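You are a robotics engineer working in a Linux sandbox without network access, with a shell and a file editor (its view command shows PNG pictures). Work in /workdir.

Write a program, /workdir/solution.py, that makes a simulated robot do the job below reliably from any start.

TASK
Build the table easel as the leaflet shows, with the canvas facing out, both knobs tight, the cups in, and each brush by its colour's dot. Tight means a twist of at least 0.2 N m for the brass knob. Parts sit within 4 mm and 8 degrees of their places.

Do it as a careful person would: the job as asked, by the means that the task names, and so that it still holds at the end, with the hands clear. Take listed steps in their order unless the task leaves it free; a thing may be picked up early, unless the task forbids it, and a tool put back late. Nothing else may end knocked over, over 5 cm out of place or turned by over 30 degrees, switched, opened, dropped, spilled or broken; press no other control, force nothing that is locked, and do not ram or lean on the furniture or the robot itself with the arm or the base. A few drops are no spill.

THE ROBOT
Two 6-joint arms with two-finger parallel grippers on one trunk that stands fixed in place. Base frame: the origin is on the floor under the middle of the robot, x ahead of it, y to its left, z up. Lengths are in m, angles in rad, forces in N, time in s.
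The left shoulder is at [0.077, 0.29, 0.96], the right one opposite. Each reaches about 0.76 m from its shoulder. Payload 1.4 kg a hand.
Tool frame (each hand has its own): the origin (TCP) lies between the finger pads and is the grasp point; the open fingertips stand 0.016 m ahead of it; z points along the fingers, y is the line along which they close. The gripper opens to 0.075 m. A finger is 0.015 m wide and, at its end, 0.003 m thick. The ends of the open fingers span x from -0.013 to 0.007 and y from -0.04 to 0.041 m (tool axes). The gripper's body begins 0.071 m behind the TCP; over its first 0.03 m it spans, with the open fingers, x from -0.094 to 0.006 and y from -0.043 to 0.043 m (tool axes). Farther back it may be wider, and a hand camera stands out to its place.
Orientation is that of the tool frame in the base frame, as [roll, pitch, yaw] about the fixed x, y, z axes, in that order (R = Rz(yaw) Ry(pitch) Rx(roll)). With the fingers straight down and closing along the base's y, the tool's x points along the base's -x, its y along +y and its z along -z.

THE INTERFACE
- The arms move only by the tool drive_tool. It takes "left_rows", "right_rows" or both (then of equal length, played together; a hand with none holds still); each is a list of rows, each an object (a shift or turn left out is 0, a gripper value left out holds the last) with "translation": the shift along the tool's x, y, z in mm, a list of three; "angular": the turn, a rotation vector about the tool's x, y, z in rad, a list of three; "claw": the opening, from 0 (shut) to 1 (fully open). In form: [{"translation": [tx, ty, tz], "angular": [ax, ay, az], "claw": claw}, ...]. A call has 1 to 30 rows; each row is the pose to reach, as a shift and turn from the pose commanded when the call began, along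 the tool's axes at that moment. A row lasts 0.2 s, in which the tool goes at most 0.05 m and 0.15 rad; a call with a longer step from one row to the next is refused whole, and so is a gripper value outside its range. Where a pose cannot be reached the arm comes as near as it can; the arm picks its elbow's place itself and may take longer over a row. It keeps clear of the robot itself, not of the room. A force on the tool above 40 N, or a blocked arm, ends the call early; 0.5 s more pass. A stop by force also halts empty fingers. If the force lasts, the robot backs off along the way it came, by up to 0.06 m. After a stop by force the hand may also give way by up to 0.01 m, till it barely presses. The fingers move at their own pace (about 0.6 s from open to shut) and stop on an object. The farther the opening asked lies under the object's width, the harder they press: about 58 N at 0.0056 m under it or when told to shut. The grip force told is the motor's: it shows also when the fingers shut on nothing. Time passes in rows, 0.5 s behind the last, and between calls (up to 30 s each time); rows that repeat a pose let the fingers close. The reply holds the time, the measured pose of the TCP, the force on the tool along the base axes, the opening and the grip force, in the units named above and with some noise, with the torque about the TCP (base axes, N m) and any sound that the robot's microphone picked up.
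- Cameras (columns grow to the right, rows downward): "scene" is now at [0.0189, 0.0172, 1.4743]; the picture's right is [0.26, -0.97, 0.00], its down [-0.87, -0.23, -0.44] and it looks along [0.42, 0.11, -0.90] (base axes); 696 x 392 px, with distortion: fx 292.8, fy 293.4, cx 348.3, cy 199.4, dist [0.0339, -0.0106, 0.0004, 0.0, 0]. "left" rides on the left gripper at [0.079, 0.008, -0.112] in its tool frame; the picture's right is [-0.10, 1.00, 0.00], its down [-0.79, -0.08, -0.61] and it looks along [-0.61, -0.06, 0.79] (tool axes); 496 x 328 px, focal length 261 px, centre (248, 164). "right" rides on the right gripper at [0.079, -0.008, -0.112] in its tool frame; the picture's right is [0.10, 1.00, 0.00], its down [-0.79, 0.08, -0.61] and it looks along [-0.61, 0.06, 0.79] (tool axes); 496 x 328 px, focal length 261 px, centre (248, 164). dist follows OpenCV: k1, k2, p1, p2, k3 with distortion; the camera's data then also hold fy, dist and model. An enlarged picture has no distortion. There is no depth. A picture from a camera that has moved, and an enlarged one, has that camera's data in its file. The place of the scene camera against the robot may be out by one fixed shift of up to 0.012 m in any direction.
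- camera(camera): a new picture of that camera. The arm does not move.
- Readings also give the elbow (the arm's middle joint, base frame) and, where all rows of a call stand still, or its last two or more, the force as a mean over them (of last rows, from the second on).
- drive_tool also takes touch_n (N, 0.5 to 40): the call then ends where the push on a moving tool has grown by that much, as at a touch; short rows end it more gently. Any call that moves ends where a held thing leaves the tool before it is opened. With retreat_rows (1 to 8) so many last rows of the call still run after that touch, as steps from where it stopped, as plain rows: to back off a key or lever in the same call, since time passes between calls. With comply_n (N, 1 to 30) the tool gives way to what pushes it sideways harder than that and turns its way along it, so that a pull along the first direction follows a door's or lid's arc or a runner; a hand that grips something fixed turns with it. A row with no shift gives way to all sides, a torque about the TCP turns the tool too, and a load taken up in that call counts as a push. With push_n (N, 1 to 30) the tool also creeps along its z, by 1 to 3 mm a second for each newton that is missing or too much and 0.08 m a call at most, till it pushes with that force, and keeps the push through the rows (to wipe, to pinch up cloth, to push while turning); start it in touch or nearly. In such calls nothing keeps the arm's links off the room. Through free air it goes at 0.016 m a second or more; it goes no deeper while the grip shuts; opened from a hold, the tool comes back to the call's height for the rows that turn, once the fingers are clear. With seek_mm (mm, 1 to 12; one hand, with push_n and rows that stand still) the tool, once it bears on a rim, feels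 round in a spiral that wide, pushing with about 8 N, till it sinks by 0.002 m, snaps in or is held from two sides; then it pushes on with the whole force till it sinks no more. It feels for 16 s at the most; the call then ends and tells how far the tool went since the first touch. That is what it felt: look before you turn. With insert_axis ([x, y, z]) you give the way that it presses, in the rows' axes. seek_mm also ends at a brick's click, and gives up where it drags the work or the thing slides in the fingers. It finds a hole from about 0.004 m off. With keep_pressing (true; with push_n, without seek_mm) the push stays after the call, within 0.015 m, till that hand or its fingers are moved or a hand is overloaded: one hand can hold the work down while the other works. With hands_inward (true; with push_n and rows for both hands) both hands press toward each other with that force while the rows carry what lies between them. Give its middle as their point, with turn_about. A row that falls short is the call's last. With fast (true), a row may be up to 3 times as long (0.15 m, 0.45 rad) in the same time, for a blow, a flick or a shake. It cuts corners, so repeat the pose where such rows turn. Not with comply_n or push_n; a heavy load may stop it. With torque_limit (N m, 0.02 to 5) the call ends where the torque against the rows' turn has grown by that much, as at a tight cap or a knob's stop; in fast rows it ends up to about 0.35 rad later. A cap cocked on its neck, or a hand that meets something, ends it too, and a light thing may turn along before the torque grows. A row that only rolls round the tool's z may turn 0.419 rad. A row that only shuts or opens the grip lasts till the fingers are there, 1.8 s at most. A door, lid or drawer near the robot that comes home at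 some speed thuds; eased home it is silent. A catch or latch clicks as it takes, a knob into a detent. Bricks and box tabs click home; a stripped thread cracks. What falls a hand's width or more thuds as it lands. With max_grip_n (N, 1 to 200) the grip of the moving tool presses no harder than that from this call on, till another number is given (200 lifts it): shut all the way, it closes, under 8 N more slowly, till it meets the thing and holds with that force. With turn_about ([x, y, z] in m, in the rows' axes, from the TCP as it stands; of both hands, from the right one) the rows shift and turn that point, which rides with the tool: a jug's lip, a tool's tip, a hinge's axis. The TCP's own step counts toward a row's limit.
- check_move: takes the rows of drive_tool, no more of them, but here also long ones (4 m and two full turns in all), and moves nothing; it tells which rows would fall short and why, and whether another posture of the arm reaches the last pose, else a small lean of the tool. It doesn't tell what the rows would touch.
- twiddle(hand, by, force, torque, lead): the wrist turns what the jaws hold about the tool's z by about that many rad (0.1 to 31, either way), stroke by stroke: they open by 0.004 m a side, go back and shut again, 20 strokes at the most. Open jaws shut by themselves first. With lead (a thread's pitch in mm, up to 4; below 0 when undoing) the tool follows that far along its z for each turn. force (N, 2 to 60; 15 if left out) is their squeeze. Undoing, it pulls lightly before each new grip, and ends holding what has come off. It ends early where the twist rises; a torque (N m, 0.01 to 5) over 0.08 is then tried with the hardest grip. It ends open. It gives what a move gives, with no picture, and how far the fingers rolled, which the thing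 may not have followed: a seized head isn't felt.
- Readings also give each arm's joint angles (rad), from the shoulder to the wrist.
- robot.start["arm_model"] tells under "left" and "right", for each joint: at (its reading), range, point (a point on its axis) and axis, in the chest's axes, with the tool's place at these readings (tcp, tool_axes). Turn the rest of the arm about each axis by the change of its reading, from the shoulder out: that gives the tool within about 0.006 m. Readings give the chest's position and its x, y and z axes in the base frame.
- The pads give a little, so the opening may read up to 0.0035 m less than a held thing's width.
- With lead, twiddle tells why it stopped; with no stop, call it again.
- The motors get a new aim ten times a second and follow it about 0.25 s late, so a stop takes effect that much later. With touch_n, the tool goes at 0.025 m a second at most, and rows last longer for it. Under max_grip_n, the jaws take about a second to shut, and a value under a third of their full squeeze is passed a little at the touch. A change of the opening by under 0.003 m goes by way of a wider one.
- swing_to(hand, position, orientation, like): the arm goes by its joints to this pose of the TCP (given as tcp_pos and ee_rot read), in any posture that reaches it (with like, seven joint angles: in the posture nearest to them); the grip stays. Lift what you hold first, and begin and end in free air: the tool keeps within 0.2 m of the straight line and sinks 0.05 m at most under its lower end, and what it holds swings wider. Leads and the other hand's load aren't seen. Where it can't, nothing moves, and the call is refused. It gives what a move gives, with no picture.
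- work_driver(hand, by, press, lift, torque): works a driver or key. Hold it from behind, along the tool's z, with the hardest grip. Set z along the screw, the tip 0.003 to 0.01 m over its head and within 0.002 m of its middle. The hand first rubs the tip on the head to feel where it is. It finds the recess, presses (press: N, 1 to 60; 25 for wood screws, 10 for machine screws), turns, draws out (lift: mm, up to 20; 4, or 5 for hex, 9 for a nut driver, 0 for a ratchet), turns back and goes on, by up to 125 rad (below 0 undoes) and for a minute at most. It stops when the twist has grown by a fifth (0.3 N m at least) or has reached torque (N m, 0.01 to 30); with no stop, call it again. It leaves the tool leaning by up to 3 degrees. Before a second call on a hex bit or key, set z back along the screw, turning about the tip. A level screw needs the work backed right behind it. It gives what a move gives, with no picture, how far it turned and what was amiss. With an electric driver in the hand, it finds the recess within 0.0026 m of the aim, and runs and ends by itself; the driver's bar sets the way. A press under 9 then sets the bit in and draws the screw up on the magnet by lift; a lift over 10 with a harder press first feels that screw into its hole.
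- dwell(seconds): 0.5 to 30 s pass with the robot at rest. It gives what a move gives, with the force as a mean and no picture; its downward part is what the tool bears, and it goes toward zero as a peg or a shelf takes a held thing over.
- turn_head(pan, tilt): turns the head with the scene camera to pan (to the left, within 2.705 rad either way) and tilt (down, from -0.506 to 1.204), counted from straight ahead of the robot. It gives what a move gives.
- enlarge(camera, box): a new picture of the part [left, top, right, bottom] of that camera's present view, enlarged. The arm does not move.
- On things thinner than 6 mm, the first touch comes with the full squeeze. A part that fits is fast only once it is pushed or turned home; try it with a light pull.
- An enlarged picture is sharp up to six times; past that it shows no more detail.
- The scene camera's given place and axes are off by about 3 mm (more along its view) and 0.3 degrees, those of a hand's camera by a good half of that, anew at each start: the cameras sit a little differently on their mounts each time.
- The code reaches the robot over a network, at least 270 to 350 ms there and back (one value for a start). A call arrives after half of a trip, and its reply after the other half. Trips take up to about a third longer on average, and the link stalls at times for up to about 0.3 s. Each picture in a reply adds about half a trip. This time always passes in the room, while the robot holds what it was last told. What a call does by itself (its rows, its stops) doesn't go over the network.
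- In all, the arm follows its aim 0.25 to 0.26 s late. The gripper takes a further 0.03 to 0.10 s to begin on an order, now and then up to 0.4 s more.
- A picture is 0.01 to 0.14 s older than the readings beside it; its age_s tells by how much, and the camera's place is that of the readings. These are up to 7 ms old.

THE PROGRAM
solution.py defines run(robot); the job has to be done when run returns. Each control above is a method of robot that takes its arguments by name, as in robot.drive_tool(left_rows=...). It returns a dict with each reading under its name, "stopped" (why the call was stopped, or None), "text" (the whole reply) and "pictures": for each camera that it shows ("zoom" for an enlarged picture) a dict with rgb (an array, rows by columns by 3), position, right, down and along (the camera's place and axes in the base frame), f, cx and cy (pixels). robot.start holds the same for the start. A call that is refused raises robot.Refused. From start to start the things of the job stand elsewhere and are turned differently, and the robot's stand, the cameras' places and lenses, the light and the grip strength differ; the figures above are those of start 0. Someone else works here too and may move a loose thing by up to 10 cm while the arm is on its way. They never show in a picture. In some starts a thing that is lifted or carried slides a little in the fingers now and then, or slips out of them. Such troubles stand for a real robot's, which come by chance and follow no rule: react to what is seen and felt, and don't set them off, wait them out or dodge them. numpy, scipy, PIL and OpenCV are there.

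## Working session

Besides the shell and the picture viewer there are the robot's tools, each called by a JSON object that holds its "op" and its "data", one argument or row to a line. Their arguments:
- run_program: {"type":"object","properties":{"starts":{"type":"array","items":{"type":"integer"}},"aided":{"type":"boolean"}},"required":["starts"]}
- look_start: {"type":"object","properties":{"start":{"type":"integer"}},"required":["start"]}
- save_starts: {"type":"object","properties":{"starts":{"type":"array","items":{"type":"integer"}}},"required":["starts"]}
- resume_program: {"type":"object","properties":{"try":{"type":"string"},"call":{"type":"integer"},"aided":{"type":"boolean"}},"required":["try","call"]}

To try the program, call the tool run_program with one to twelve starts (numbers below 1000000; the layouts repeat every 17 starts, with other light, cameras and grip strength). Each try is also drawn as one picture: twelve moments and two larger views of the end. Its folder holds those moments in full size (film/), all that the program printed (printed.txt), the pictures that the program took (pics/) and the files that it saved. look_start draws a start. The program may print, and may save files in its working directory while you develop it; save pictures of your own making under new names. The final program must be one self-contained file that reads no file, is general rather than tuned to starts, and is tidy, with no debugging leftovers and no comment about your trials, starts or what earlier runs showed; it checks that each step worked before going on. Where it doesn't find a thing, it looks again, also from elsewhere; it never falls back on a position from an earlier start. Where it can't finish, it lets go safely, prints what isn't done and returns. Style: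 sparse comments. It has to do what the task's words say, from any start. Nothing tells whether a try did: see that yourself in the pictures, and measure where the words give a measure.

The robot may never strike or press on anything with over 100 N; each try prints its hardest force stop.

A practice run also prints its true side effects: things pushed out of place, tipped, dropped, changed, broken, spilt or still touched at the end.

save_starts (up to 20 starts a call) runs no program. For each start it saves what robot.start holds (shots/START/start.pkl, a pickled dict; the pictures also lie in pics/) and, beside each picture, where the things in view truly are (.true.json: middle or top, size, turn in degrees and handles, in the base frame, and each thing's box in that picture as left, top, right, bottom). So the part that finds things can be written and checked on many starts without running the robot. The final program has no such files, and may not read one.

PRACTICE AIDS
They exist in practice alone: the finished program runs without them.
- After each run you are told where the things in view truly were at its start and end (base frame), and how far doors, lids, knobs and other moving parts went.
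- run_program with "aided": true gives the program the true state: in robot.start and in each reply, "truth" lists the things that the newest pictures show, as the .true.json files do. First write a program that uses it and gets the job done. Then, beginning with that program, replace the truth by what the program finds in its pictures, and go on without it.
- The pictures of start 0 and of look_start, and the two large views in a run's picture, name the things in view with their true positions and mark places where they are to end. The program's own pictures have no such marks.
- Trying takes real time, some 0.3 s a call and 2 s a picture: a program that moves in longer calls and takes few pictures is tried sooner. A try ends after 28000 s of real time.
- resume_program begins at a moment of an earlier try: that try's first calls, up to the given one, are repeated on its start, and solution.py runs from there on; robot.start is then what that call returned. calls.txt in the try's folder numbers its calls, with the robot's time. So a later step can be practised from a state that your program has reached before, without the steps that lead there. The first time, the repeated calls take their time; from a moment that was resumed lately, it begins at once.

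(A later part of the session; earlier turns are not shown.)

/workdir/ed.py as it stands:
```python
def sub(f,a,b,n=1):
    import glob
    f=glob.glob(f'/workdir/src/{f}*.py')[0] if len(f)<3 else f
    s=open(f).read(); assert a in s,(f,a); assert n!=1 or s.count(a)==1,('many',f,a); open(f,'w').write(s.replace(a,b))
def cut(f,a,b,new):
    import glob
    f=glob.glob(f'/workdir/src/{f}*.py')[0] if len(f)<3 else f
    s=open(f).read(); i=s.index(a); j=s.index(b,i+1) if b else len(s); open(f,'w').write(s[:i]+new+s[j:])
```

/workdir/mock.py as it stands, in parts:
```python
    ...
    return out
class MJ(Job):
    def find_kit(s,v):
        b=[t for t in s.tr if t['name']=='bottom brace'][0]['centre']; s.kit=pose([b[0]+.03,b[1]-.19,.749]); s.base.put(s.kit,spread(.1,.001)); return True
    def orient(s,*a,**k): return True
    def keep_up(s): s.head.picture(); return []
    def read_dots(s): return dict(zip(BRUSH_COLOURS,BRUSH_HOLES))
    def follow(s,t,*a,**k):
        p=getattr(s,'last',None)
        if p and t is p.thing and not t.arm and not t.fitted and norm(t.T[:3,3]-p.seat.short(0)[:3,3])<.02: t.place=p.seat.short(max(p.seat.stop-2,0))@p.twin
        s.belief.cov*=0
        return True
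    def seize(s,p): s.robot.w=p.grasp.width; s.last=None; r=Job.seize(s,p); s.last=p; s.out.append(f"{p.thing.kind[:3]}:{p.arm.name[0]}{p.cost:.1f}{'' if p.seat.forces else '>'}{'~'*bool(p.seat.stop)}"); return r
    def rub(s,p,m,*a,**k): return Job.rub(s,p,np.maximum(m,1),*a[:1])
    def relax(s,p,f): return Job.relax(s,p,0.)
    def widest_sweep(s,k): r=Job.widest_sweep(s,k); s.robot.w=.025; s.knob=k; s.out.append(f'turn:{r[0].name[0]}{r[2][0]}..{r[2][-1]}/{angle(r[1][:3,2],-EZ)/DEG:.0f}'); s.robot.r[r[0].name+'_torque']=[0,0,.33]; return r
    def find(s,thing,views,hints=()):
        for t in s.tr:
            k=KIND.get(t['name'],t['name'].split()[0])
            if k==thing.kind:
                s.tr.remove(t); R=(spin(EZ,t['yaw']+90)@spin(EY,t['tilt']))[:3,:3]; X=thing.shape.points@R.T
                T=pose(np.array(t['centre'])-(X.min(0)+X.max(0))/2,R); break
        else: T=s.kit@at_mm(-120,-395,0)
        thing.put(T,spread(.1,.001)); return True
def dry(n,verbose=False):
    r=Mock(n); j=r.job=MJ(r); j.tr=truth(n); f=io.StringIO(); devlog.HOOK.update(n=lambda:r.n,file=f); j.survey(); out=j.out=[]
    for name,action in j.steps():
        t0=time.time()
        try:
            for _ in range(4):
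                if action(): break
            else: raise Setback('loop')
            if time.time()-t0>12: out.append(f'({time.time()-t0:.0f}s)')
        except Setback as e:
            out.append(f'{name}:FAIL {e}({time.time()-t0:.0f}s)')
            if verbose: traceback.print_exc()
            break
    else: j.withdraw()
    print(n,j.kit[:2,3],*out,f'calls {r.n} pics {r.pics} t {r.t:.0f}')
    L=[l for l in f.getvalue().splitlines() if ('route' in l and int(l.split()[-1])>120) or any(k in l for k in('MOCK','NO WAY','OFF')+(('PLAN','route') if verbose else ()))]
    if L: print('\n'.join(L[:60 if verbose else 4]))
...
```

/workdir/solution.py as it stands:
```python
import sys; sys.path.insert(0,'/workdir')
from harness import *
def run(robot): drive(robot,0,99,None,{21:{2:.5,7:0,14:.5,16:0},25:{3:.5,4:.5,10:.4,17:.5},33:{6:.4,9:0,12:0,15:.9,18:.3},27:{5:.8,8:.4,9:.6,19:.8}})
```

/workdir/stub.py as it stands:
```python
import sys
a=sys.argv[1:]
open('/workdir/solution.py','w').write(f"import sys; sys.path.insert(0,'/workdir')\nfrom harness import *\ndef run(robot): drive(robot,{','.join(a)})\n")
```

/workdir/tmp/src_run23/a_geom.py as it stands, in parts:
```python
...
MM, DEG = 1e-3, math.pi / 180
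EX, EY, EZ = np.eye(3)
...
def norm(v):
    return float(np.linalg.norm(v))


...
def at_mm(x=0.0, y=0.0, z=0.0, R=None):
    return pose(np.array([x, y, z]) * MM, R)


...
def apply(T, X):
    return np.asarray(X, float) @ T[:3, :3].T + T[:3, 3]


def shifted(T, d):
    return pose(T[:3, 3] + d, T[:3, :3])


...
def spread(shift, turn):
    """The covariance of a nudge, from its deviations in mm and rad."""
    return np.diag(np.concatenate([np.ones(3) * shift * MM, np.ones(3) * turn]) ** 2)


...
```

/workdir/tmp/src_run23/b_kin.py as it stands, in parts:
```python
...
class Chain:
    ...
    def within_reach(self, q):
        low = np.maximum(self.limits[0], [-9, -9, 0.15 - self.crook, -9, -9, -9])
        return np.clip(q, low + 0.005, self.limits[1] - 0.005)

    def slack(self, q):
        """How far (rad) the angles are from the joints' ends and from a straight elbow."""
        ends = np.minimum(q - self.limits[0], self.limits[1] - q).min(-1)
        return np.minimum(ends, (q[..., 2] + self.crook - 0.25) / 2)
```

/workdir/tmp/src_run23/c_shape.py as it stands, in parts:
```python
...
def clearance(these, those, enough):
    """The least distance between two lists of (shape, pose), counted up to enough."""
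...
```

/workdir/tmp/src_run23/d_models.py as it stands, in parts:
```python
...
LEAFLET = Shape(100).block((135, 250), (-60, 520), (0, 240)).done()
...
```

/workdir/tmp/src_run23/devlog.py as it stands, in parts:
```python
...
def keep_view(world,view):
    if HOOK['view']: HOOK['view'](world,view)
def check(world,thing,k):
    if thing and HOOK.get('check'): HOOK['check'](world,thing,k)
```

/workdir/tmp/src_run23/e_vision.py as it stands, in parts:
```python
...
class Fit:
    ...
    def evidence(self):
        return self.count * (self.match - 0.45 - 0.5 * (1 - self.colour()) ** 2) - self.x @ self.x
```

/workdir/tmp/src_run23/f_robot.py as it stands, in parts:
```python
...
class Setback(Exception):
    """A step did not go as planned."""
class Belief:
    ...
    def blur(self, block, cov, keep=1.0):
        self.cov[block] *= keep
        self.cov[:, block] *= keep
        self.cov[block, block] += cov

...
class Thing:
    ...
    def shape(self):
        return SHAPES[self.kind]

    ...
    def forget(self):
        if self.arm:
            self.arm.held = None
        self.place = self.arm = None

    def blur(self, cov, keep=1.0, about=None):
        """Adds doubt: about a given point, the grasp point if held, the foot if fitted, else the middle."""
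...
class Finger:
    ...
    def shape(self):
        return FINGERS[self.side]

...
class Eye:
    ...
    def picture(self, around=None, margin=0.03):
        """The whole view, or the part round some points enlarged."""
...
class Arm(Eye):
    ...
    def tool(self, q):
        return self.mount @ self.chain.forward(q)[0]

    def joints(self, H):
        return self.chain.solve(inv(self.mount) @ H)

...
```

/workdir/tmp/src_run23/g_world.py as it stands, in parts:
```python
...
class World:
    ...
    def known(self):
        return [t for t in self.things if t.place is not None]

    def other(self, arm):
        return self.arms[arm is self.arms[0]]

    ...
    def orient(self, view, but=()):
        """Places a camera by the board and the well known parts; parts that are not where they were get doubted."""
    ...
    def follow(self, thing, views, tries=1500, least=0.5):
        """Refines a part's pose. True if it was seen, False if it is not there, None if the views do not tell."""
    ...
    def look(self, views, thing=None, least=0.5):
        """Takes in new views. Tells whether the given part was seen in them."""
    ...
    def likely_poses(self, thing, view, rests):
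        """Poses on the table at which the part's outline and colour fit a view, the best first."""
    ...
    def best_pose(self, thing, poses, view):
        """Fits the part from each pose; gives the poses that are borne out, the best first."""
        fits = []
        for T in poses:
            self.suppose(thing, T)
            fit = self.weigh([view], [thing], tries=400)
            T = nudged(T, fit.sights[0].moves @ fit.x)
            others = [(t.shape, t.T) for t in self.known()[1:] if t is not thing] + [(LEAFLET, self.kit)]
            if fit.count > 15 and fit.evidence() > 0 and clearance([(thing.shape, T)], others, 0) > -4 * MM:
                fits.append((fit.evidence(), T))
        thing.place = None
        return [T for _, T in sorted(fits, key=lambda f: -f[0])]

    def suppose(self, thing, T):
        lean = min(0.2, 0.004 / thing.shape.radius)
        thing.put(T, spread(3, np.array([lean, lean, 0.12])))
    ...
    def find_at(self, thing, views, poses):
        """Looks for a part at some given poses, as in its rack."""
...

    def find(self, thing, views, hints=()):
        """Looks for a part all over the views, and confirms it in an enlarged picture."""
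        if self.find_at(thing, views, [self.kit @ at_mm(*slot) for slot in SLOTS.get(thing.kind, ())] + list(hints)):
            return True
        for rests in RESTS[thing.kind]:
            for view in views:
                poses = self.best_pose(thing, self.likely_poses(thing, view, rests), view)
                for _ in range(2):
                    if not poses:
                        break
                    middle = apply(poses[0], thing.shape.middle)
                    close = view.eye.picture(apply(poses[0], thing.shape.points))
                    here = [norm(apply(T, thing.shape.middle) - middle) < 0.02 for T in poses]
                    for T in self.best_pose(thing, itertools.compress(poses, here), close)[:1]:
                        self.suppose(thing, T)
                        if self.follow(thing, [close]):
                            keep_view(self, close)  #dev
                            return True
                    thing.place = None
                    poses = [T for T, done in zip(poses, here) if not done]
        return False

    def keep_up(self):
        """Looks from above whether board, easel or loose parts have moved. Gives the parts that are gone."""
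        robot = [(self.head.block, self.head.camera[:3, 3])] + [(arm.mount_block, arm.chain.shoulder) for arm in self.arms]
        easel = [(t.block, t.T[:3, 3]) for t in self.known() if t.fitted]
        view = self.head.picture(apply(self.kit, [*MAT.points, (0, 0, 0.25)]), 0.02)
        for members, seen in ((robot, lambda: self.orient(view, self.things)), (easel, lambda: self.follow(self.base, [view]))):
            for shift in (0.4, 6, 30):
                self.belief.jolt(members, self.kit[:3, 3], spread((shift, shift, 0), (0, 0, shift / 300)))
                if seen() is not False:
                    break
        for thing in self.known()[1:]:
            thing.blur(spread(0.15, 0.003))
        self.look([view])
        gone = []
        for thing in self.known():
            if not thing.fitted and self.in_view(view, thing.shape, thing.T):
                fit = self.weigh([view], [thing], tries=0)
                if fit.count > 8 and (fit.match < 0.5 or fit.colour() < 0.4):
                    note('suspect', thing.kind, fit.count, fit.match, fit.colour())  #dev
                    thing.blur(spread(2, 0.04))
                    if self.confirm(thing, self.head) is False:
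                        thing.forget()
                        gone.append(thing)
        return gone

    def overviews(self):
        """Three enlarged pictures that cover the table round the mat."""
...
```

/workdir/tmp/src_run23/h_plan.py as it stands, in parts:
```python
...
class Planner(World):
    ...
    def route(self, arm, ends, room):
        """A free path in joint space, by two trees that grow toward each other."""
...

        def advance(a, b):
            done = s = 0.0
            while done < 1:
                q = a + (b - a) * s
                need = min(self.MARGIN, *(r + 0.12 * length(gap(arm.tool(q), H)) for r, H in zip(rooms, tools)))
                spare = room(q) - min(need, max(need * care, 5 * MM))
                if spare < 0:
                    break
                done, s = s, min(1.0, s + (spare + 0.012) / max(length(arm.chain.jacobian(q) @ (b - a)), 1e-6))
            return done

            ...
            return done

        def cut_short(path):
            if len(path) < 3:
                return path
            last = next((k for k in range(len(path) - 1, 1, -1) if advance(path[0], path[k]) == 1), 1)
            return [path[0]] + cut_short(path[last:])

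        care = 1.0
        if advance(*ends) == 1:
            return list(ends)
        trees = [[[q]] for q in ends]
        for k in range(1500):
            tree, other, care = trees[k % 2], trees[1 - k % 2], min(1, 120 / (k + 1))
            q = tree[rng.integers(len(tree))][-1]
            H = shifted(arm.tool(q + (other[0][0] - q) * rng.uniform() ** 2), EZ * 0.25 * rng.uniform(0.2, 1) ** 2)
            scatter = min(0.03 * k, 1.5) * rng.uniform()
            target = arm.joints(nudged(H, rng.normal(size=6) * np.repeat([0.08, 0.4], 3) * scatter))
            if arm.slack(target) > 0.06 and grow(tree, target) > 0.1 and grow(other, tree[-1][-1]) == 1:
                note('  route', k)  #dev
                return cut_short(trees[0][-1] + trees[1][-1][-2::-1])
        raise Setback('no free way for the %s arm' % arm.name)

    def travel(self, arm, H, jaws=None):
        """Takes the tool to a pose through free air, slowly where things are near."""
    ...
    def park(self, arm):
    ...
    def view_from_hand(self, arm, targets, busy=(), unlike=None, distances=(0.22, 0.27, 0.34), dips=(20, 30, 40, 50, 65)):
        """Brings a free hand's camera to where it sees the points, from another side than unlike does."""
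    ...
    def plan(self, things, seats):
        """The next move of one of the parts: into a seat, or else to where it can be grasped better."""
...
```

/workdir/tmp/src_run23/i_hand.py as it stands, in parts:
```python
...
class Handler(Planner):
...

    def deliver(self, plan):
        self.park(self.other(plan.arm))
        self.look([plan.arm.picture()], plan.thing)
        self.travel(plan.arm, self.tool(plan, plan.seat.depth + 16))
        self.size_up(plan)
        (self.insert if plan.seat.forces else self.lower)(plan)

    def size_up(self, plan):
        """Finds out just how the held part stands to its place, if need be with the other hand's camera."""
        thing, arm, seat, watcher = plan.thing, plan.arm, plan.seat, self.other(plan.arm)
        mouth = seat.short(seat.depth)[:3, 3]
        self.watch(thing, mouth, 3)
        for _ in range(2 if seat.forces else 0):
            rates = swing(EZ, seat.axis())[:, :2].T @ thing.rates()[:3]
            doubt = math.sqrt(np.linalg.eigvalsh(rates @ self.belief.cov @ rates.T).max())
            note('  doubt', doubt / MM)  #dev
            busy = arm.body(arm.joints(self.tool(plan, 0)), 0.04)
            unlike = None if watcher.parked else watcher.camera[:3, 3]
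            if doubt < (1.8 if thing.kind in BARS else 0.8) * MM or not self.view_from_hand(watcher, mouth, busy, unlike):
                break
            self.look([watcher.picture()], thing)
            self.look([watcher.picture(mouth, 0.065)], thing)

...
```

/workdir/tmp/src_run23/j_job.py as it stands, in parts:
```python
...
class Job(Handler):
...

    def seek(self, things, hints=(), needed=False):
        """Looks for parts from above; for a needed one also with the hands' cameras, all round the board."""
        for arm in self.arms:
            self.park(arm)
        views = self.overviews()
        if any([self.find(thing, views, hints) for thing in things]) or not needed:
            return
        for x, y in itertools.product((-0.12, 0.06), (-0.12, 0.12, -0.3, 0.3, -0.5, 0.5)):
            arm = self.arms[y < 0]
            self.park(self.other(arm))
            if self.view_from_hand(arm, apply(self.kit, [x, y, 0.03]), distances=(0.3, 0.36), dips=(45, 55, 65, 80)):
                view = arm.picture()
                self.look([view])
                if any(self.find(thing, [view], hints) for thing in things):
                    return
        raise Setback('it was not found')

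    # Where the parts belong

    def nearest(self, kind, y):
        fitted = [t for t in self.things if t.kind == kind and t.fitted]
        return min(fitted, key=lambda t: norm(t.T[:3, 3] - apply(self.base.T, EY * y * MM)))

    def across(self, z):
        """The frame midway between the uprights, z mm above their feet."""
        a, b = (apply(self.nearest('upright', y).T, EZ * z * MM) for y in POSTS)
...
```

```bash
cd /workdir; cat > tmp/sv.py <<'E'
import glob,re,collections
D=collections.defaultdict(list)
for f in glob.glob('runs/02[0-3]*/log.txt')+glob.glob('runs/019*/log.txt'):
    for l in open(f):
        if ' dots ' in l: break
        m=re.match(r'#\d+\s+follow (FAILED |UNSURE )?(\w+) s(\d+):([\d.]+)/\S+ col ([\d.]+) x2 ([\d.]+)',l)
        if m: D[m[2],m[1]].append((float(m[4]),float(m[5]),int(m[3]),f[5:16]))
for k,v in D.items(): print(k,len(v),sorted(v)[:3],'col',sorted(c for _,c,_,_ in v)[:3])
E
python tmp/sv.py; grep -n "def clearance" -A26 src/c_shape.py; grep -n "def outside" -A10 src/c_shape.py
```

```text
('canvas', None) 16 [(0.84, 0.98, 248, '023_start33'), (0.85, 0.98, 267, '020_start18'), (0.85, 0.98, 267, '021_start18')] col [0.9, 0.9, 0.9]
('ledge', None) 16 [(0.98, 0.91, 386, '020_start18'), (0.98, 0.91, 386, '021_start18'), (0.98, 0.91, 388, '020_start22')] col [0.91, 0.91, 0.91]
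('clamp', None) 16 [(0.9, 0.87, 310, '023_start21'), (0.91, 0.92, 321, '020_start22'), (0.91, 0.92, 321, '021_start22')] col [0.87, 0.92, 0.92]
('rail', None) 16 [(0.9, 0.97, 303, '020_start18'), (0.91, 0.97, 303, '021_start18'), (0.96, 0.96, 278, '021_start19')] col [0.64, 0.69, 0.96]
('red', None) 16 [(0.73, 0.94, 104, '021_start23'), (0.74, 0.94, 103, '020_start23'), (0.76, 0.95, 87, '023_start27')] col [0.94, 0.94, 0.95]
('yellow', None) 16 [(0.7, 0.81, 101, '020_start23'), (0.7, 0.81, 101, '021_start23'), (0.7, 0.86, 85, '023_start33')] col [0.81, 0.81, 0.86]
('green', None) 16 [(0.71, 0.77, 106, '020_start23'), (0.71, 0.77, 106, '021_start23'), (0.8, 0.95, 109, '022_start20')] col [0.77, 0.77, 0.81]
('blue', None) 16 [(0.7, 0.77, 99, '023_start25'), (0.7, 0.81, 102, '020_start23'), (0.7, 0.86, 86, '023_start33')] col [0.77, 0.77, 0.77]
('upright', None) 32 [(0.63, 0.95, 202, '022_start30'), (0.65, 0.95, 202, '023_start27'), (0.66, 0.95, 208, '020_start18')] col [0.85, 0.85, 0.85]
('brace', None) 16 [(0.98, 0.85, 298, '020_start23'), (0.98, 0.85, 298, '021_start23'), (0.98, 0.95, 300, '020_start19')] col [0.65, 0.85, 0.85]
('cup', None) 32 [(0.73, 0.97, 118, '023_start27'), (0.79, 0.98, 111, '023_start33'), (0.79, 0.98, 120, '023_start21')] col [0.87, 0.87, 0.9]
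('knob', None) 32 [(0.63, 0.97, 80, '023_start27'), (0.66, 0.97, 103, '020_start23'), (0.67, 0.97, 92, '023_start25')] col [0.66, 0.8, 0.8]
('peg', None) 32 [(0.84, 0.98, 67, '020_start18'), (0.84, 0.98, 67, '021_start18'), (0.85, 0.98, 69, '023_start21')] col [0.93, 0.94, 0.94]
161:def clearance(these, those, enough):
162-    """The least distance between two lists of (shape, pose), counted up to enough."""
163-    if not these or not those:
164-        return enough
165-    middles = [np.array([apply(T, s.middle) for s, T in group]) for group in (these, those)]
166-    radii = [np.array([s.radius for s, _ in group]) for group in (these, those)]
167-    apart = np.linalg.norm(middles[0][:, None] - middles[1], axis=2) - radii[0][:, None] - radii[1]
168-    least = enough
169-    for i, j in zip(*np.nonzero(apart < enough)):
170-        (a, A), (b, B) = these[i], those[j]
171-        M = inv(B) @ A
172-        pairs = (a, b, M), (b, a, inv(M))
173-        if all(q.outside(apply(N, p.middle)) < p.radius + least for p, q, N in pairs):
174-            for p, q, N in pairs:
175-                X = apply(N, p.skin)
176-                X = X[q.outside(X) < least]
177-                if len(X):
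178-                    least = min(least, q.depths(X).min())
179-    return least
180-
181-
182-def circle(n, phase=0.0):
183-    a = (np.arange(n) + phase) * 2 * math.pi / n
184-    return np.stack([np.cos(a), np.sin(a), 0 * a], axis=1)
185-
186-
187-def span(size, middle=0.0):
93:    def outside(self, X, axes=3):
94-        d = np.abs(X - self.middle[:axes]) - (self.high - self.middle)[:axes]
95-        return np.maximum(np.maximum(d[..., 0], d[..., 1]), d[..., -1])
96-
97-    def depths(self, X):
98-        """For each point and solid, about how far the point is outside it."""
99-        return np.maximum.reduceat(X @ self.planes[:, :3].T + self.planes[:, 3], self.firsts, axis=1)
100-
101-    def hides(self, eye, X, grow):
102-        ray = X - eye
103-        s = np.clip(ray @ (self.middle - eye) / np.maximum((ray * ray).sum(1), 1e-12), 0, 1)
```

```bash
cd /workdir; cat > tmp/e1.py <<'E'
from ed import *
sub('g','''            others = [(t.shape, t.T) for t in self.known()[1:] if t is not thing] + [(LEAFLET, self.kit)]
            if fit.count > 15 and fit.evidence() > 0 and clearance([(thing.shape, T)], others, 0) > -4 * MM:
''','''            others = [(t.shape, t.T) for t in self.known()[1:] if t is not thing] + [(LEAFLET, self.kit)]
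            if fit.count > 15 and fit.evidence() > 0 and any(
                    clearance([(thing.shape, shifted(T, EZ * up))], others, 0) > -4 * MM for up in (0, 6 * MM)):
''')
cut('g','    def find(self, thing, views, hints=()):','    def keep_up','''    def find(self, thing, views, hints=(), verify=lambda thing: True):
        """Looks for a part all over the views, and confirms it in an enlarged picture."""
        if self.find_at(thing, views, [self.kit @ at_mm(*slot) for slot in SLOTS.get(thing.kind, ())] + list(hints)):
            return True
        for rests in RESTS[thing.kind]:
            for view in views:
                poses = self.best_pose(thing, self.likely_poses(thing, view, rests), view)
                for _ in range(2):
                    if not poses:
                        break
                    middle = apply(poses[0], thing.shape.middle)
                    close = view.eye.picture(apply(poses[0], thing.shape.points))
                    here = [norm(apply(T, thing.shape.middle) - middle) < 0.02 for T in poses]
                    for T in self.best_pose(thing, itertools.compress(poses, here), close)[:1]:
                        self.suppose(thing, T)
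                        if self.follow(thing, [close]) and verify(thing):
                            keep_view(self, close)  #dev
                            return True
                    thing.place = None
                    poses = [T for T, done in zip(poses, here) if not done]
        return False

''')
cut('j','    def seek(','    # Where the parts belong','''    def second_look(self, thing):
        """A part that has strayed may lean on something. A hand's view from another side tells how it lies."""
        seen = None
        for arm in sorted(self.arms, key=lambda arm: norm(arm.chain.shoulder - thing.middle)):
            if self.view_from_hand(arm, thing.middle, dips=(40, 50, 65, 80)):
                self.orient(arm.picture(), [thing])
                views = [eye.picture(apply(thing.T, thing.shape.points)) for eye in (arm, self.head)]
                size, axes = thing.shape.high - thing.shape.low, np.kron(np.eye(2), thing.T[:3, :3])
                thing.blur(axes @ spread(8, np.minimum(0.01 / np.sqrt(size @ size - size ** 2), 0.3)) @ axes.T)
                seen = self.follow(thing, views, 6000, 0.55)
                [keep_view(self, view) for view in views], check(self, thing, 2)  #dev
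                self.park(arm)
                break
        return seen is not False

    def seek(self, things, hints=(), needed=False):
        """Looks for parts from above; for a needed one also with the hands' cameras, all round the board."""
        for arm in self.arms:
            self.park(arm)
        views = self.overviews()
        if any([self.find(thing, views, hints, self.second_look) for thing in things]) or not needed:
            return
        for x, y in itertools.product((-0.12, 0.06), (-0.12, 0.12, -0.3, 0.3, -0.5, 0.5)):
            arm = self.arms[y < 0]
            self.park(self.other(arm))
            if self.view_from_hand(arm, apply(self.kit, [x, y, 0.03]), distances=(0.3, 0.36), dips=(45, 55, 65, 80)):
                view = arm.picture()
                self.look([view])
                if self.find(things[0], [view], hints) and self.second_look(things[0]):
                    return
                things[0].forget()
        raise Setback('it was not found')

''')
sub('i','''        self.size_up(plan)
        (self.insert if''','''        self.size_up(plan)
        if plan.arm.slack(plan.arm.joints(self.tool(plan, plan.seat.depth))) < -0.05:
            raise Setback('it has turned too far in the fingers')
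        (self.insert if''')
E
./py tmp/e1.py; cat ed.py; grep -n "LEAFLET =" -B1 -A3 src/d_models.py; grep -n "def slack" -A8 src/b_kin.py; grep -n "def within_reach" -A8 src/b_kin.py;  grep -n "def solve" -A30 src/b_kin.py
```

```text
def sub(f,a,b,n=1):
    import glob
    f=glob.glob(f'/workdir/src/{f}*.py')[0] if len(f)<3 else f
    s=open(f).read(); assert a in s,(f,a); assert n!=1 or s.count(a)==1,('many',f,a); open(f,'w').write(s.replace(a,b))
def cut(f,a,b,new):
    import glob
    f=glob.glob(f'/workdir/src/{f}*.py')[0] if len(f)<3 else f
    s=open(f).read(); i=s.index(a); j=s.index(b,i+1) if b else len(s); open(f,'w').write(s[:i]+new+s[j:])
121-TABLE = Shape(2000).block((-260, 600), (-700, 1200), (-60, -MAT_THICK)).done()
122:LEAFLET = Shape(100).block((135, 250), (-60, 520), (0, 240)).done()
123-TRUNK = (Shape(100).block((-100, 163), span(880), (600, 858)).rod((-30, 0, 858), (-30, 0, 1550), 70)
124-         .rod((65, 300, 858), (65, 300, 1000), 55).rod((65, -300, 858), (65, -300, 1000), 55).done())
125-
71:    def slack(self, q):
72-        """How far (rad) the angles are from the joints' ends and from a straight elbow."""
73-        ends = np.minimum(q - self.limits[0], self.limits[1] - q).min(-1)
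74-        return np.minimum(ends, (q[..., 2] + self.crook - 0.25) / 2)
67:    def within_reach(self, q):
68-        low = np.maximum(self.limits[0], [-9, -9, 0.15 - self.crook, -9, -9, -9])
69-        return np.clip(q, low + 0.005, self.limits[1] - 0.005)
70-
71-    def slack(self, q):
72-        """How far (rad) the angles are from the joints' ends and from a straight elbow."""
73-        ends = np.minimum(q - self.limits[0], self.limits[1] - q).min(-1)
74-        return np.minimum(ends, (q[..., 2] + self.crook - 0.25) / 2)
48:    def solve(self, T):
49-        """The angles for one or many tool poses, limits aside; too far a pose gets a straight elbow."""
50-        w = T[..., :3, :3] @ self.cross_in_tool + T[..., :3, 3] - self.shoulder
51-        turn = np.arctan2(w[..., 1], w[..., 0])
52-        R = T[..., :3, :3] @ self.home[:3, :3].T
53-        cos, sin = np.cos(turn)[..., None], np.sin(turn)[..., None]
54-        ahead, across = cos * R[..., 0, :] + sin * R[..., 1, :], cos * R[..., 1, :] - sin * R[..., 0, :]
55-        pitch = np.arctan2(ahead[..., 2], R[..., 2, 2])
56-        side = -np.arcsin(np.clip(across[..., 2], -1, 1))
57-        roll = np.arctan2(across[..., 0], across[..., 1])
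58-        drop = self.points[3, 2] - self.cross[2]
59-        r = np.hypot(w[..., 0], w[..., 1]) + drop * np.sin(pitch) - (self.points[1, 0] - self.shoulder[0])
60-        z = w[..., 2] + drop * np.cos(pitch)
61-        a, b = norm(self.points[2] - self.points[1]), norm(self.points[3] - self.points[2])
62-        bend = np.arccos(np.clip((r * r + z * z - a * a - b * b) / (2 * a * b), -1, 1))
63-        lean = np.arctan2(r, z) - np.arctan2(b * np.sin(bend), a + b * np.cos(bend))
64-        elbow = bend - self.crook
65-        return np.stack([turn, lean, elbow, pitch - lean - elbow, side, roll], -1)
66-
67-    def within_reach(self, q):
68-        low = np.maximum(self.limits[0], [-9, -9, 0.15 - self.crook, -9, -9, -9])
69-        return np.clip(q, low + 0.005, self.limits[1] - 0.005)
70-
71-    def slack(self, q):
72-        """How far (rad) the angles are from the joints' ends and from a straight elbow."""
73-        ends = np.minimum(q - self.limits[0], self.limits[1] - q).min(-1)
74-        return np.minimum(ends, (q[..., 2] + self.crook - 0.25) / 2)
```

```bash
cd /workdir; cat > tmp/e2.py <<'E'
from ed import *
cut('i','    def deliver(','    def size_up','''    def deliver(self, plan):
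        arm = plan.arm
        self.park(self.other(arm))
        self.look([arm.picture()], plan.thing)
        self.travel(arm, self.tool(plan, plan.seat.depth + 16))
        self.size_up(plan)
        H = self.tool(plan, plan.seat.depth)
        if norm(gap(arm.tool(arm.chain.within_reach(arm.joints(H))), H)[:3]) > 15 * MM and plan.seat.forces:
            raise Setback('it has turned too far in the fingers')
        (self.insert if plan.seat.forces else self.lower)(plan)

''')
sub('/workdir/mock.py','''    def rub(s,p,m''','''    def route(s,arm,ends,room):
        p=Job.route(s,arm,ends,room)
        z=[arm.tool(a+(b-a)*u)[2,3]-s.kit[2,3] for a,b in zip(p,p[1:]) for u in np.linspace(0,1,8)]
        if arm.held: HT.append((max(z)-max(z[0],z[-1]))/MM)
        return p
    def rub(s,p,m''')
sub('/workdir/mock.py','class MJ(Job):','HT=[]\nclass MJ(Job):')
sub('/workdir/mock.py',"t {r.t:.0f}')","t {r.t:.0f} cpu {time.process_time():.0f} over',np.array(HT).round().astype(int)); HT.clear()")
E
./py tmp/e2.py; (./py mock.py 8 12 | cut -c1-700 > tmp/o1.txt &  ./py mock.py 11 15 | cut -c1-700; wait; cat tmp/o1.txt)
```

```text
11 [0.52 0.1 ] upr:l1.5 upr:r1.5 bra:l2.7 peg:r2.5 peg:r2.3 led:l2.8 can:r3.6 cla:l2.8 rai:l1.5 kno:l1.6 turn:l-84..49/45 kno:r1.5 turn:l-84..21/45 cup:l1.2 cup:r1.2 red:r2.2 yel:r2.1 gre:r1.7 blu:r1.7 calls 624 pics 213 t 1106 cpu 25 over [ 57 136  24 212 106 191 198 132  93 124  26 115 127 361 240 118  94]
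#27   route 123
15 [0.47 0.05] upr:r1.4 upr:r1.3 bra:l2.1 peg:l4.6 peg:r4.3 led:l2.4 can:r1.8 cla:l3.7 rai:l1.1 kno:r1.6 turn:l-84..49/45 kno:r1.6 turn:r-28..98/45 cup:r1.2 cup:r1.1 red:r2.1 yel:r2.0 gre:r1.6 blu:r1.6 calls 623 pics 213 t 1100 cpu 51 over [ 45  33 132  88  19 164 130  99  45   8  47 259   0 282 238 163   0]
#234   route 139
8 [0.42 0.05] upr:r1.4 upr:r1.3 bra:l2.0 peg:r2.6> peg:r2.5 (14s) peg:r2.6> peg:r2.2 (13s) led:l2.1 can:r1.6 cla:l2.4> cla:l1.5 (24s) rai:l0.9 kno:l1.6 turn:l-84..49/45 kno:r1.6 turn:r-35..98/45 cup:r1.0 cup:r1.1 red:r2.0 yel:r1.9 gre:r1.6 blu:r1.5 calls 664 pics 234 t 1158 cpu 73 over [229  15  37   0 294  89 260  21 194 168  65 105 112 111 142 116 314 335  92   0]
#93   route 138
#149   route 155
#196   route 142
#267   route 129
12 [0.42 0.  ] upr:r1.3 upr:r1.2 bra:l2.7 peg:r2.6> peg:r2.4 (13s) peg:r2.6> peg:r2.2 (12s) led:l2.2 can:r1.6 cla:l2.5> cla:l1.4 (24s) rai:l0.9 kno:r1.6 turn:l-91..42/45 kno:l1.7 turn:r-42..91/45 cup:r1.1 cup:r1.0 red:r2.0 yel:r1.9 gre:r1.5 blu:r1.5 calls 673 pics 234 t 1187 cpu 148 over [227  15  77 180  79 167 106  67 254 120  48  80  26  64 193 116 249 138 280  19]
#152   route 156
#199   route 147
#271   route 149
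#527   route 143
```

```bash
cd /workdir; cat > tmp/e3.py <<'E'
from ed import *
sub('h','''        def advance(a, b):
''','''        def advance(a, b, margin=self.MARGIN):
''')
sub('h','need = min(self.MARGIN, *(r','need = min(margin, *(r')
sub('h','''        care = 1.0
        if advance(*ends)''','''        def keep_low(path):
            for k in list(range(1, len(path) - 1)) * 16:
                a, b, c = path[k - 1:k + 2]
                H = arm.tool(b + (a + (c - a) * rng.uniform() - b) * 0.4 * rng.uniform())
                q = arm.joints(shifted(H, -EZ * 0.06 * rng.uniform() * (H[2, 3] > max(T[2, 3] for T in tools))))
                if arm.tool(q)[2, 3] < arm.tool(b)[2, 3] and arm.slack(q) > 0.06 and all(
                        advance(q, end, 0.036) == 1 for end in (a, c)):
                    path[k] = q
            return path

        care = 1.0
        if advance(*ends)''')
sub('h','''                return cut_short(trees[0][-1] + trees[1][-1][-2::-1])
''','''                path, care = cut_short(trees[0][-1] + trees[1][-1][-2::-1]), 1.0
                return keep_low(path) if arm.held else path
''')
E
./py tmp/e3.py; (./py mock.py 8 12 | cut -c1-700 > tmp/o1.txt &  ./py mock.py 11 15 | cut -c1-700; wait; cat tmp/o1.txt) | sed 's/.*blu:/../'
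```

```text
..r1.7 calls 623 pics 213 t 1101 cpu 31 over [ 24   6  21  25  52  55  78 214  43 110  70 177 131 298 189 235 143]
#27   route 123
..r1.6 calls 624 pics 213 t 1101 cpu 66 over [ 30  21  32  84   0  65 287  38  68  61   0 187   0 276 207 151  64]
#234   route 134
#509   route 129
..r1.5 calls 664 pics 234 t 1150 cpu 85 over [ 37  15  48   0 299 135  88  24 259  87  39  46  21  34 190 116 256 262 171   0]
#149   route 157
#196   route 161
#267   route 206
..r1.5 calls 671 pics 234 t 1173 cpu 167 over [ 34  15  37 144  74 198 130  22 193  85  54  89  32  14 217 133 237 215 221  12]
#151   route 161
#198   route 145
#270   route 195
```

```bash
cd /workdir; python stub.py 0 99 None "{42:{3:.5,4:.5,10:.4,17:.5},44:{5:.5,8:.4,9:.6,19:.8},28:{1:.7,6:.5,12:.5,15:.5},29:{4:0,6:.2,7:.6,14:.3,16:.6}}"; cat solution.py
```

```text
import sys; sys.path.insert(0,'/workdir')
from harness import *
def run(robot): drive(robot,0,99,None,{42:{3:.5,4:.5,10:.4,17:.5},44:{5:.5,8:.4,9:.6,19:.8},28:{1:.7,6:.5,12:.5,15:.5},29:{4:0,6:.2,7:.6,14:.3,16:.6}})
```

{"op": "run_program", "data": {
  "starts": [42,44,28,29],
  "aided": true
}}

```text
start 42: the program ran to its end; ended at 432 s after 250 calls; force stops 0; side effects: none; picture: runs/024_start42/film.png
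truly, at the start (base frame, m): easel upright middle [0.49, -0.14, 0.863], turned -90.0 degrees; ledge peg middle [0.294, -0.17, 0.756], turned -90.0 degrees; easel upright middle [0.42, -0.14, 0.863], turned -90.0 degrees; ledge peg middle [0.294, -0.23, 0.756], turned -90.0 degrees; bottom brace middle [0.39, 0.24, 0.765], turned 0.0 degrees; canvas ledge middle [0.39, 0.304, 0.771], turned 0.0 degrees; canvas clamp middle [0.39, 0.387, 0.761], turned -180.0 degrees; top rail middle [0.39, 0.44, 0.764], turned 0.0 degrees; painted canvas middle [0.5, -0.275, 0.799], turned -90.0 degrees; dipping cup middle [0.249, -0.127, 0.769], turned 139.0 degrees; dipping cup middle [0.371, -0.225, 0.769], turned -30.0 degrees; red stencil brush middle [0.425, -0.295, 0.802], turned -90.0 degrees; yellow stencil brush middle [0.425, -0.205, 0.802], turned -90.0 degrees; green stencil brush middle [0.425, -0.34, 0.802], turned -90.0 degrees; blue stencil brush middle [0.425, -0.25, 0.802], turned -90.0 degrees; brass knob middle [0.266, -0.316, 0.756], turned 27.0 degrees
truly, at the end (base frame, m): easel upright middle [0.42, 0.12, 0.868], turned -90.0 degrees; ledge peg middle [0.294, -0.171, 0.756], turned -90.0 degrees; easel upright middle [0.42, -0.141, 0.863], turned -90.0 degrees; ledge peg middle [0.294, -0.231, 0.756], turned -90.0 degrees; bottom brace middle [0.39, 0.239, 0.765], turned 0.0 degrees; canvas ledge middle [0.39, 0.303, 0.771], turned 0.0 degrees; canvas clamp middle [0.39, 0.387, 0.761], turned -180.0 degrees; top rail middle [0.39, 0.439, 0.764], turned 0.0 degrees; painted canvas middle [0.5, -0.276, 0.799], turned -90.0 degrees; dipping cup middle [0.249, -0.128, 0.769], turned 139.0 degrees; dipping cup middle [0.371, -0.226, 0.769], turned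 -30.0 degrees; red stencil brush middle [0.425, -0.296, 0.802], turned -90.0 degrees; yellow stencil brush middle [0.425, -0.206, 0.802], turned -90.0 degrees; green stencil brush middle [0.425, -0.341, 0.802], turned -90.0 degrees; blue stencil brush middle [0.425, -0.251, 0.802], turned -90.0 degrees; brass knob middle [0.266, -0.317, 0.756], turned 27.0 degrees
left upright: it is not where it was
left upright: the grasp missed
left upright: the grasp missed
left upright: the grasp missed
left upright: it is not where it was
right upright: no grasp serves
right upright: no grasp serves
right upright: no grasp serves
right upright: no grasp serves
right upright: no grasp serves
right upright: no grasp serves
right upright: no grasp serves
right upright: no grasp serves

start 44: the program ran to its end; ended at 555 s after 288 calls; force stops 0; side effects: none; picture: runs/024_start44/film.png
truly, at the start (base frame, m): easel upright middle [0.49, -0.14, 0.863], turned -90.0 degrees; ledge peg middle [0.294, -0.17, 0.756], turned -90.0 degrees; easel upright middle [0.42, -0.14, 0.863], turned -90.0 degrees; ledge peg middle [0.294, -0.23, 0.756], turned -90.0 degrees; bottom brace middle [0.39, 0.24, 0.765], turned 0.0 degrees; canvas ledge middle [0.39, 0.304, 0.771], turned 0.0 degrees; canvas clamp middle [0.39, 0.387, 0.761], turned -180.0 degrees; top rail middle [0.39, 0.44, 0.764], turned 0.0 degrees; painted canvas middle [0.5, -0.275, 0.799], turned -90.0 degrees; dipping cup middle [0.276, -0.127, 0.769], turned 174.0 degrees; dipping cup middle [0.369, -0.151, 0.769], turned -156.0 degrees; red stencil brush middle [0.425, -0.295, 0.802], turned -90.0 degrees; yellow stencil brush middle [0.425, -0.205, 0.802], turned -90.0 degrees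; green stencil brush middle [0.425, -0.34, 0.802], turned -90.0 degrees; blue stencil brush middle [0.425, -0.25, 0.802], turned -90.0 degrees; brass knob middle [0.29, -0.286, 0.756], turned 125.0 degrees
truly, at the end (base frame, m): easel upright middle [0.42, -0.02, 0.868], turned -90.0 degrees; ledge peg middle [0.417, 0.12, 0.807], turned -94.0 degrees; easel upright middle [0.421, 0.12, 0.868], turned -90.0 degrees; ledge peg middle [0.284, -0.294, 0.77], turned 93.0 degrees; bottom brace middle [0.421, 0.05, 0.783], turned -90.0 degrees; canvas ledge middle [0.39, 0.304, 0.771], turned 0.0 degrees; canvas clamp middle [0.39, 0.387, 0.761], turned -180.0 degrees; top rail middle [0.39, 0.44, 0.764], turned 0.0 degrees; painted canvas middle [0.5, -0.275, 0.799], turned -90.0 degrees; dipping cup middle [0.276, -0.127, 0.769], turned 174.0 degrees; dipping cup middle [0.369, -0.151, 0.769], turned -156.0 degrees; red stencil brush middle [0.425, -0.295, 0.802], turned -90.0 degrees; yellow stencil brush middle [0.425, -0.205, 0.802], turned -90.0 degrees; green stencil brush middle [0.425, -0.34, 0.802], turned -90.0 degrees; blue stencil brush middle [0.425, -0.25, 0.802], turned -90.0 degrees; brass knob middle [0.29, -0.286, 0.756], turned 125.0 degrees
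right peg: the held thing left the tool
right peg: no grasp serves
right peg: no grasp serves
right peg: no grasp serves
right peg: no grasp serves
right peg: no grasp serves
right peg: no grasp serves
right peg: no grasp serves

start 28: the program ran to its end; ended at 2063 s after 1077 calls; force stops 0; side effects: none; picture: runs/024_start28/film.png
truly, at the start (base frame, m): easel upright middle [0.59, -0.09, 0.863], turned -90.0 degrees; ledge peg middle [0.394, -0.12, 0.756], turned -90.0 degrees; easel upright middle [0.52, -0.09, 0.863], turned -90.0 degrees; ledge peg middle [0.394, -0.18, 0.756], turned -90.0 degrees; bottom brace middle [0.49, 0.29, 0.765], turned 0.0 degrees; canvas ledge middle [0.49, 0.354, 0.771], turned 0.0 degrees; canvas clamp middle [0.49, 0.437, 0.761], turned -180.0 degrees; top rail middle [0.49, 0.49, 0.764], turned 0.0 degrees; painted canvas middle [0.6, -0.225, 0.799], turned -90.0 degrees; dipping cup middle [0.405, -0.066, 0.769], turned 8.0 degrees; dipping cup middle [0.452, -0.141, 0.769], turned -86.0 degrees; red stencil brush middle [0.525, -0.245, 0.802], turned -90.0 degrees; yellow stencil brush middle [0.525, -0.155, 0.802], turned -90.0 degrees; green stencil brush middle [0.525, -0.29, 0.802], turned -90.0 degrees; blue stencil brush middle [0.525, -0.2, 0.802], turned -90.0 degrees; brass knob middle [0.368, -0.24, 0.756], turned -65.0 degrees
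truly, at the end (base frame, m): easel upright middle [0.518, 0.03, 0.868], turned -90.0 degrees; ledge peg middle [0.516, 0.169, 0.807], turned -94.0 degrees; easel upright middle [0.519, 0.169, 0.868], turned -90.0 degrees; ledge peg middle [0.514, 0.03, 0.807], turned -86.0 degrees; bottom brace middle [0.52, 0.099, 0.783], turned -90.0 degrees; canvas ledge middle [0.512, 0.1, 0.825], turned -90.0 degrees; canvas clamp middle [0.511, 0.099, 0.929], turned -90.0 degrees; top rail middle [0.517, 0.099, 0.964], turned -91.0 degrees; painted canvas middle [0.503, 0.1, 0.876], turned -90.0 degrees; dipping cup middle [0.427, 0.13, 0.777], turned 53.0 degrees; dipping cup middle [0.428, 0.069, 0.777], turned -122.0 degrees; red stencil brush middle [0.427, 0.218, 0.81], turned -30.0 degrees; yellow stencil brush middle [0.428, 0.18, 0.81], turned 0.0 degrees; green stencil brush middle [0.426, 0.02, 0.81], turned -60.0 degrees; blue stencil brush middle [0.426, -0.018, 0.81], turned -45.0 degrees; brass knob middle [0.517, 0.169, 0.976], turned -76.0 degrees
left upright: the held thing left the tool
ledge: the held thing left the tool
right knob: the held thing left the tool
right knob: no grasp serves
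right knob: no grasp serves
right knob: no grasp serves
right knob: no grasp serves
right cup: the held thing left the tool
The knob does not look right.

start 29: the program ran to its end; ended at 706 s after 362 calls; force stops 0; side effects: none; picture: runs/024_start29/film.png
truly, at the start (base frame, m): easel upright middle [0.49, -0.19, 0.863], turned -90.0 degrees; ledge peg middle [0.294, -0.22, 0.756], turned -90.0 degrees; easel upright middle [0.42, -0.19, 0.863], turned -90.0 degrees; ledge peg middle [0.294, -0.28, 0.756], turned -90.0 degrees; bottom brace middle [0.39, 0.19, 0.765], turned 0.0 degrees; canvas ledge middle [0.39, 0.254, 0.771], turned 0.0 degrees; canvas clamp middle [0.39, 0.337, 0.761], turned -180.0 degrees; top rail middle [0.39, 0.39, 0.764], turned 0.0 degrees; painted canvas middle [0.5, -0.325, 0.799], turned -90.0 degrees; dipping cup middle [0.364, -0.225, 0.769], turned -148.0 degrees; dipping cup middle [0.35, -0.277, 0.769], turned -90.0 degrees; red stencil brush middle [0.425, -0.345, 0.802], turned -90.0 degrees; yellow stencil brush middle [0.425, -0.255, 0.802], turned -90.0 degrees; green stencil brush middle [0.425, -0.39, 0.802], turned -90.0 degrees; blue stencil brush middle [0.425, -0.3, 0.802], turned -90.0 degrees; brass knob middle [0.271, -0.337, 0.756], turned -50.0 degrees
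truly, at the end (base frame, m): easel upright middle [0.42, -0.07, 0.868], turned -91.0 degrees; ledge peg middle [0.26, 0.02, 0.756], turned 0.0 degrees; easel upright middle [0.421, 0.07, 0.868], turned -90.0 degrees; ledge peg middle [0.417, 0.07, 0.807], turned -89.0 degrees; bottom brace middle [0.42, 0.0, 0.783], turned -90.0 degrees; canvas ledge middle [0.39, 0.254, 0.771], turned 0.0 degrees; canvas clamp middle [0.39, 0.337, 0.761], turned -180.0 degrees; top rail middle [0.39, 0.39, 0.764], turned 0.0 degrees; painted canvas middle [0.5, -0.325, 0.799], turned -90.0 degrees; dipping cup middle [0.364, -0.225, 0.769], turned -148.0 degrees; dipping cup middle [0.35, -0.277, 0.769], turned -90.0 degrees; red stencil brush middle [0.425, -0.345, 0.802], turned -90.0 degrees; yellow stencil brush middle [0.425, -0.255, 0.802], turned -90.0 degrees; green stencil brush middle [0.425, -0.39, 0.802], turned -90.0 degrees; blue stencil brush middle [0.425, -0.3, 0.802], turned -90.0 degrees; brass knob middle [0.271, -0.337, 0.756], turned -50.0 degrees
left peg: the held thing left the tool
right peg: no grasp serves
right peg: no grasp serves
right peg: no grasp serves
right peg: no grasp serves
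right peg: no grasp serves
right peg: no grasp serves
```

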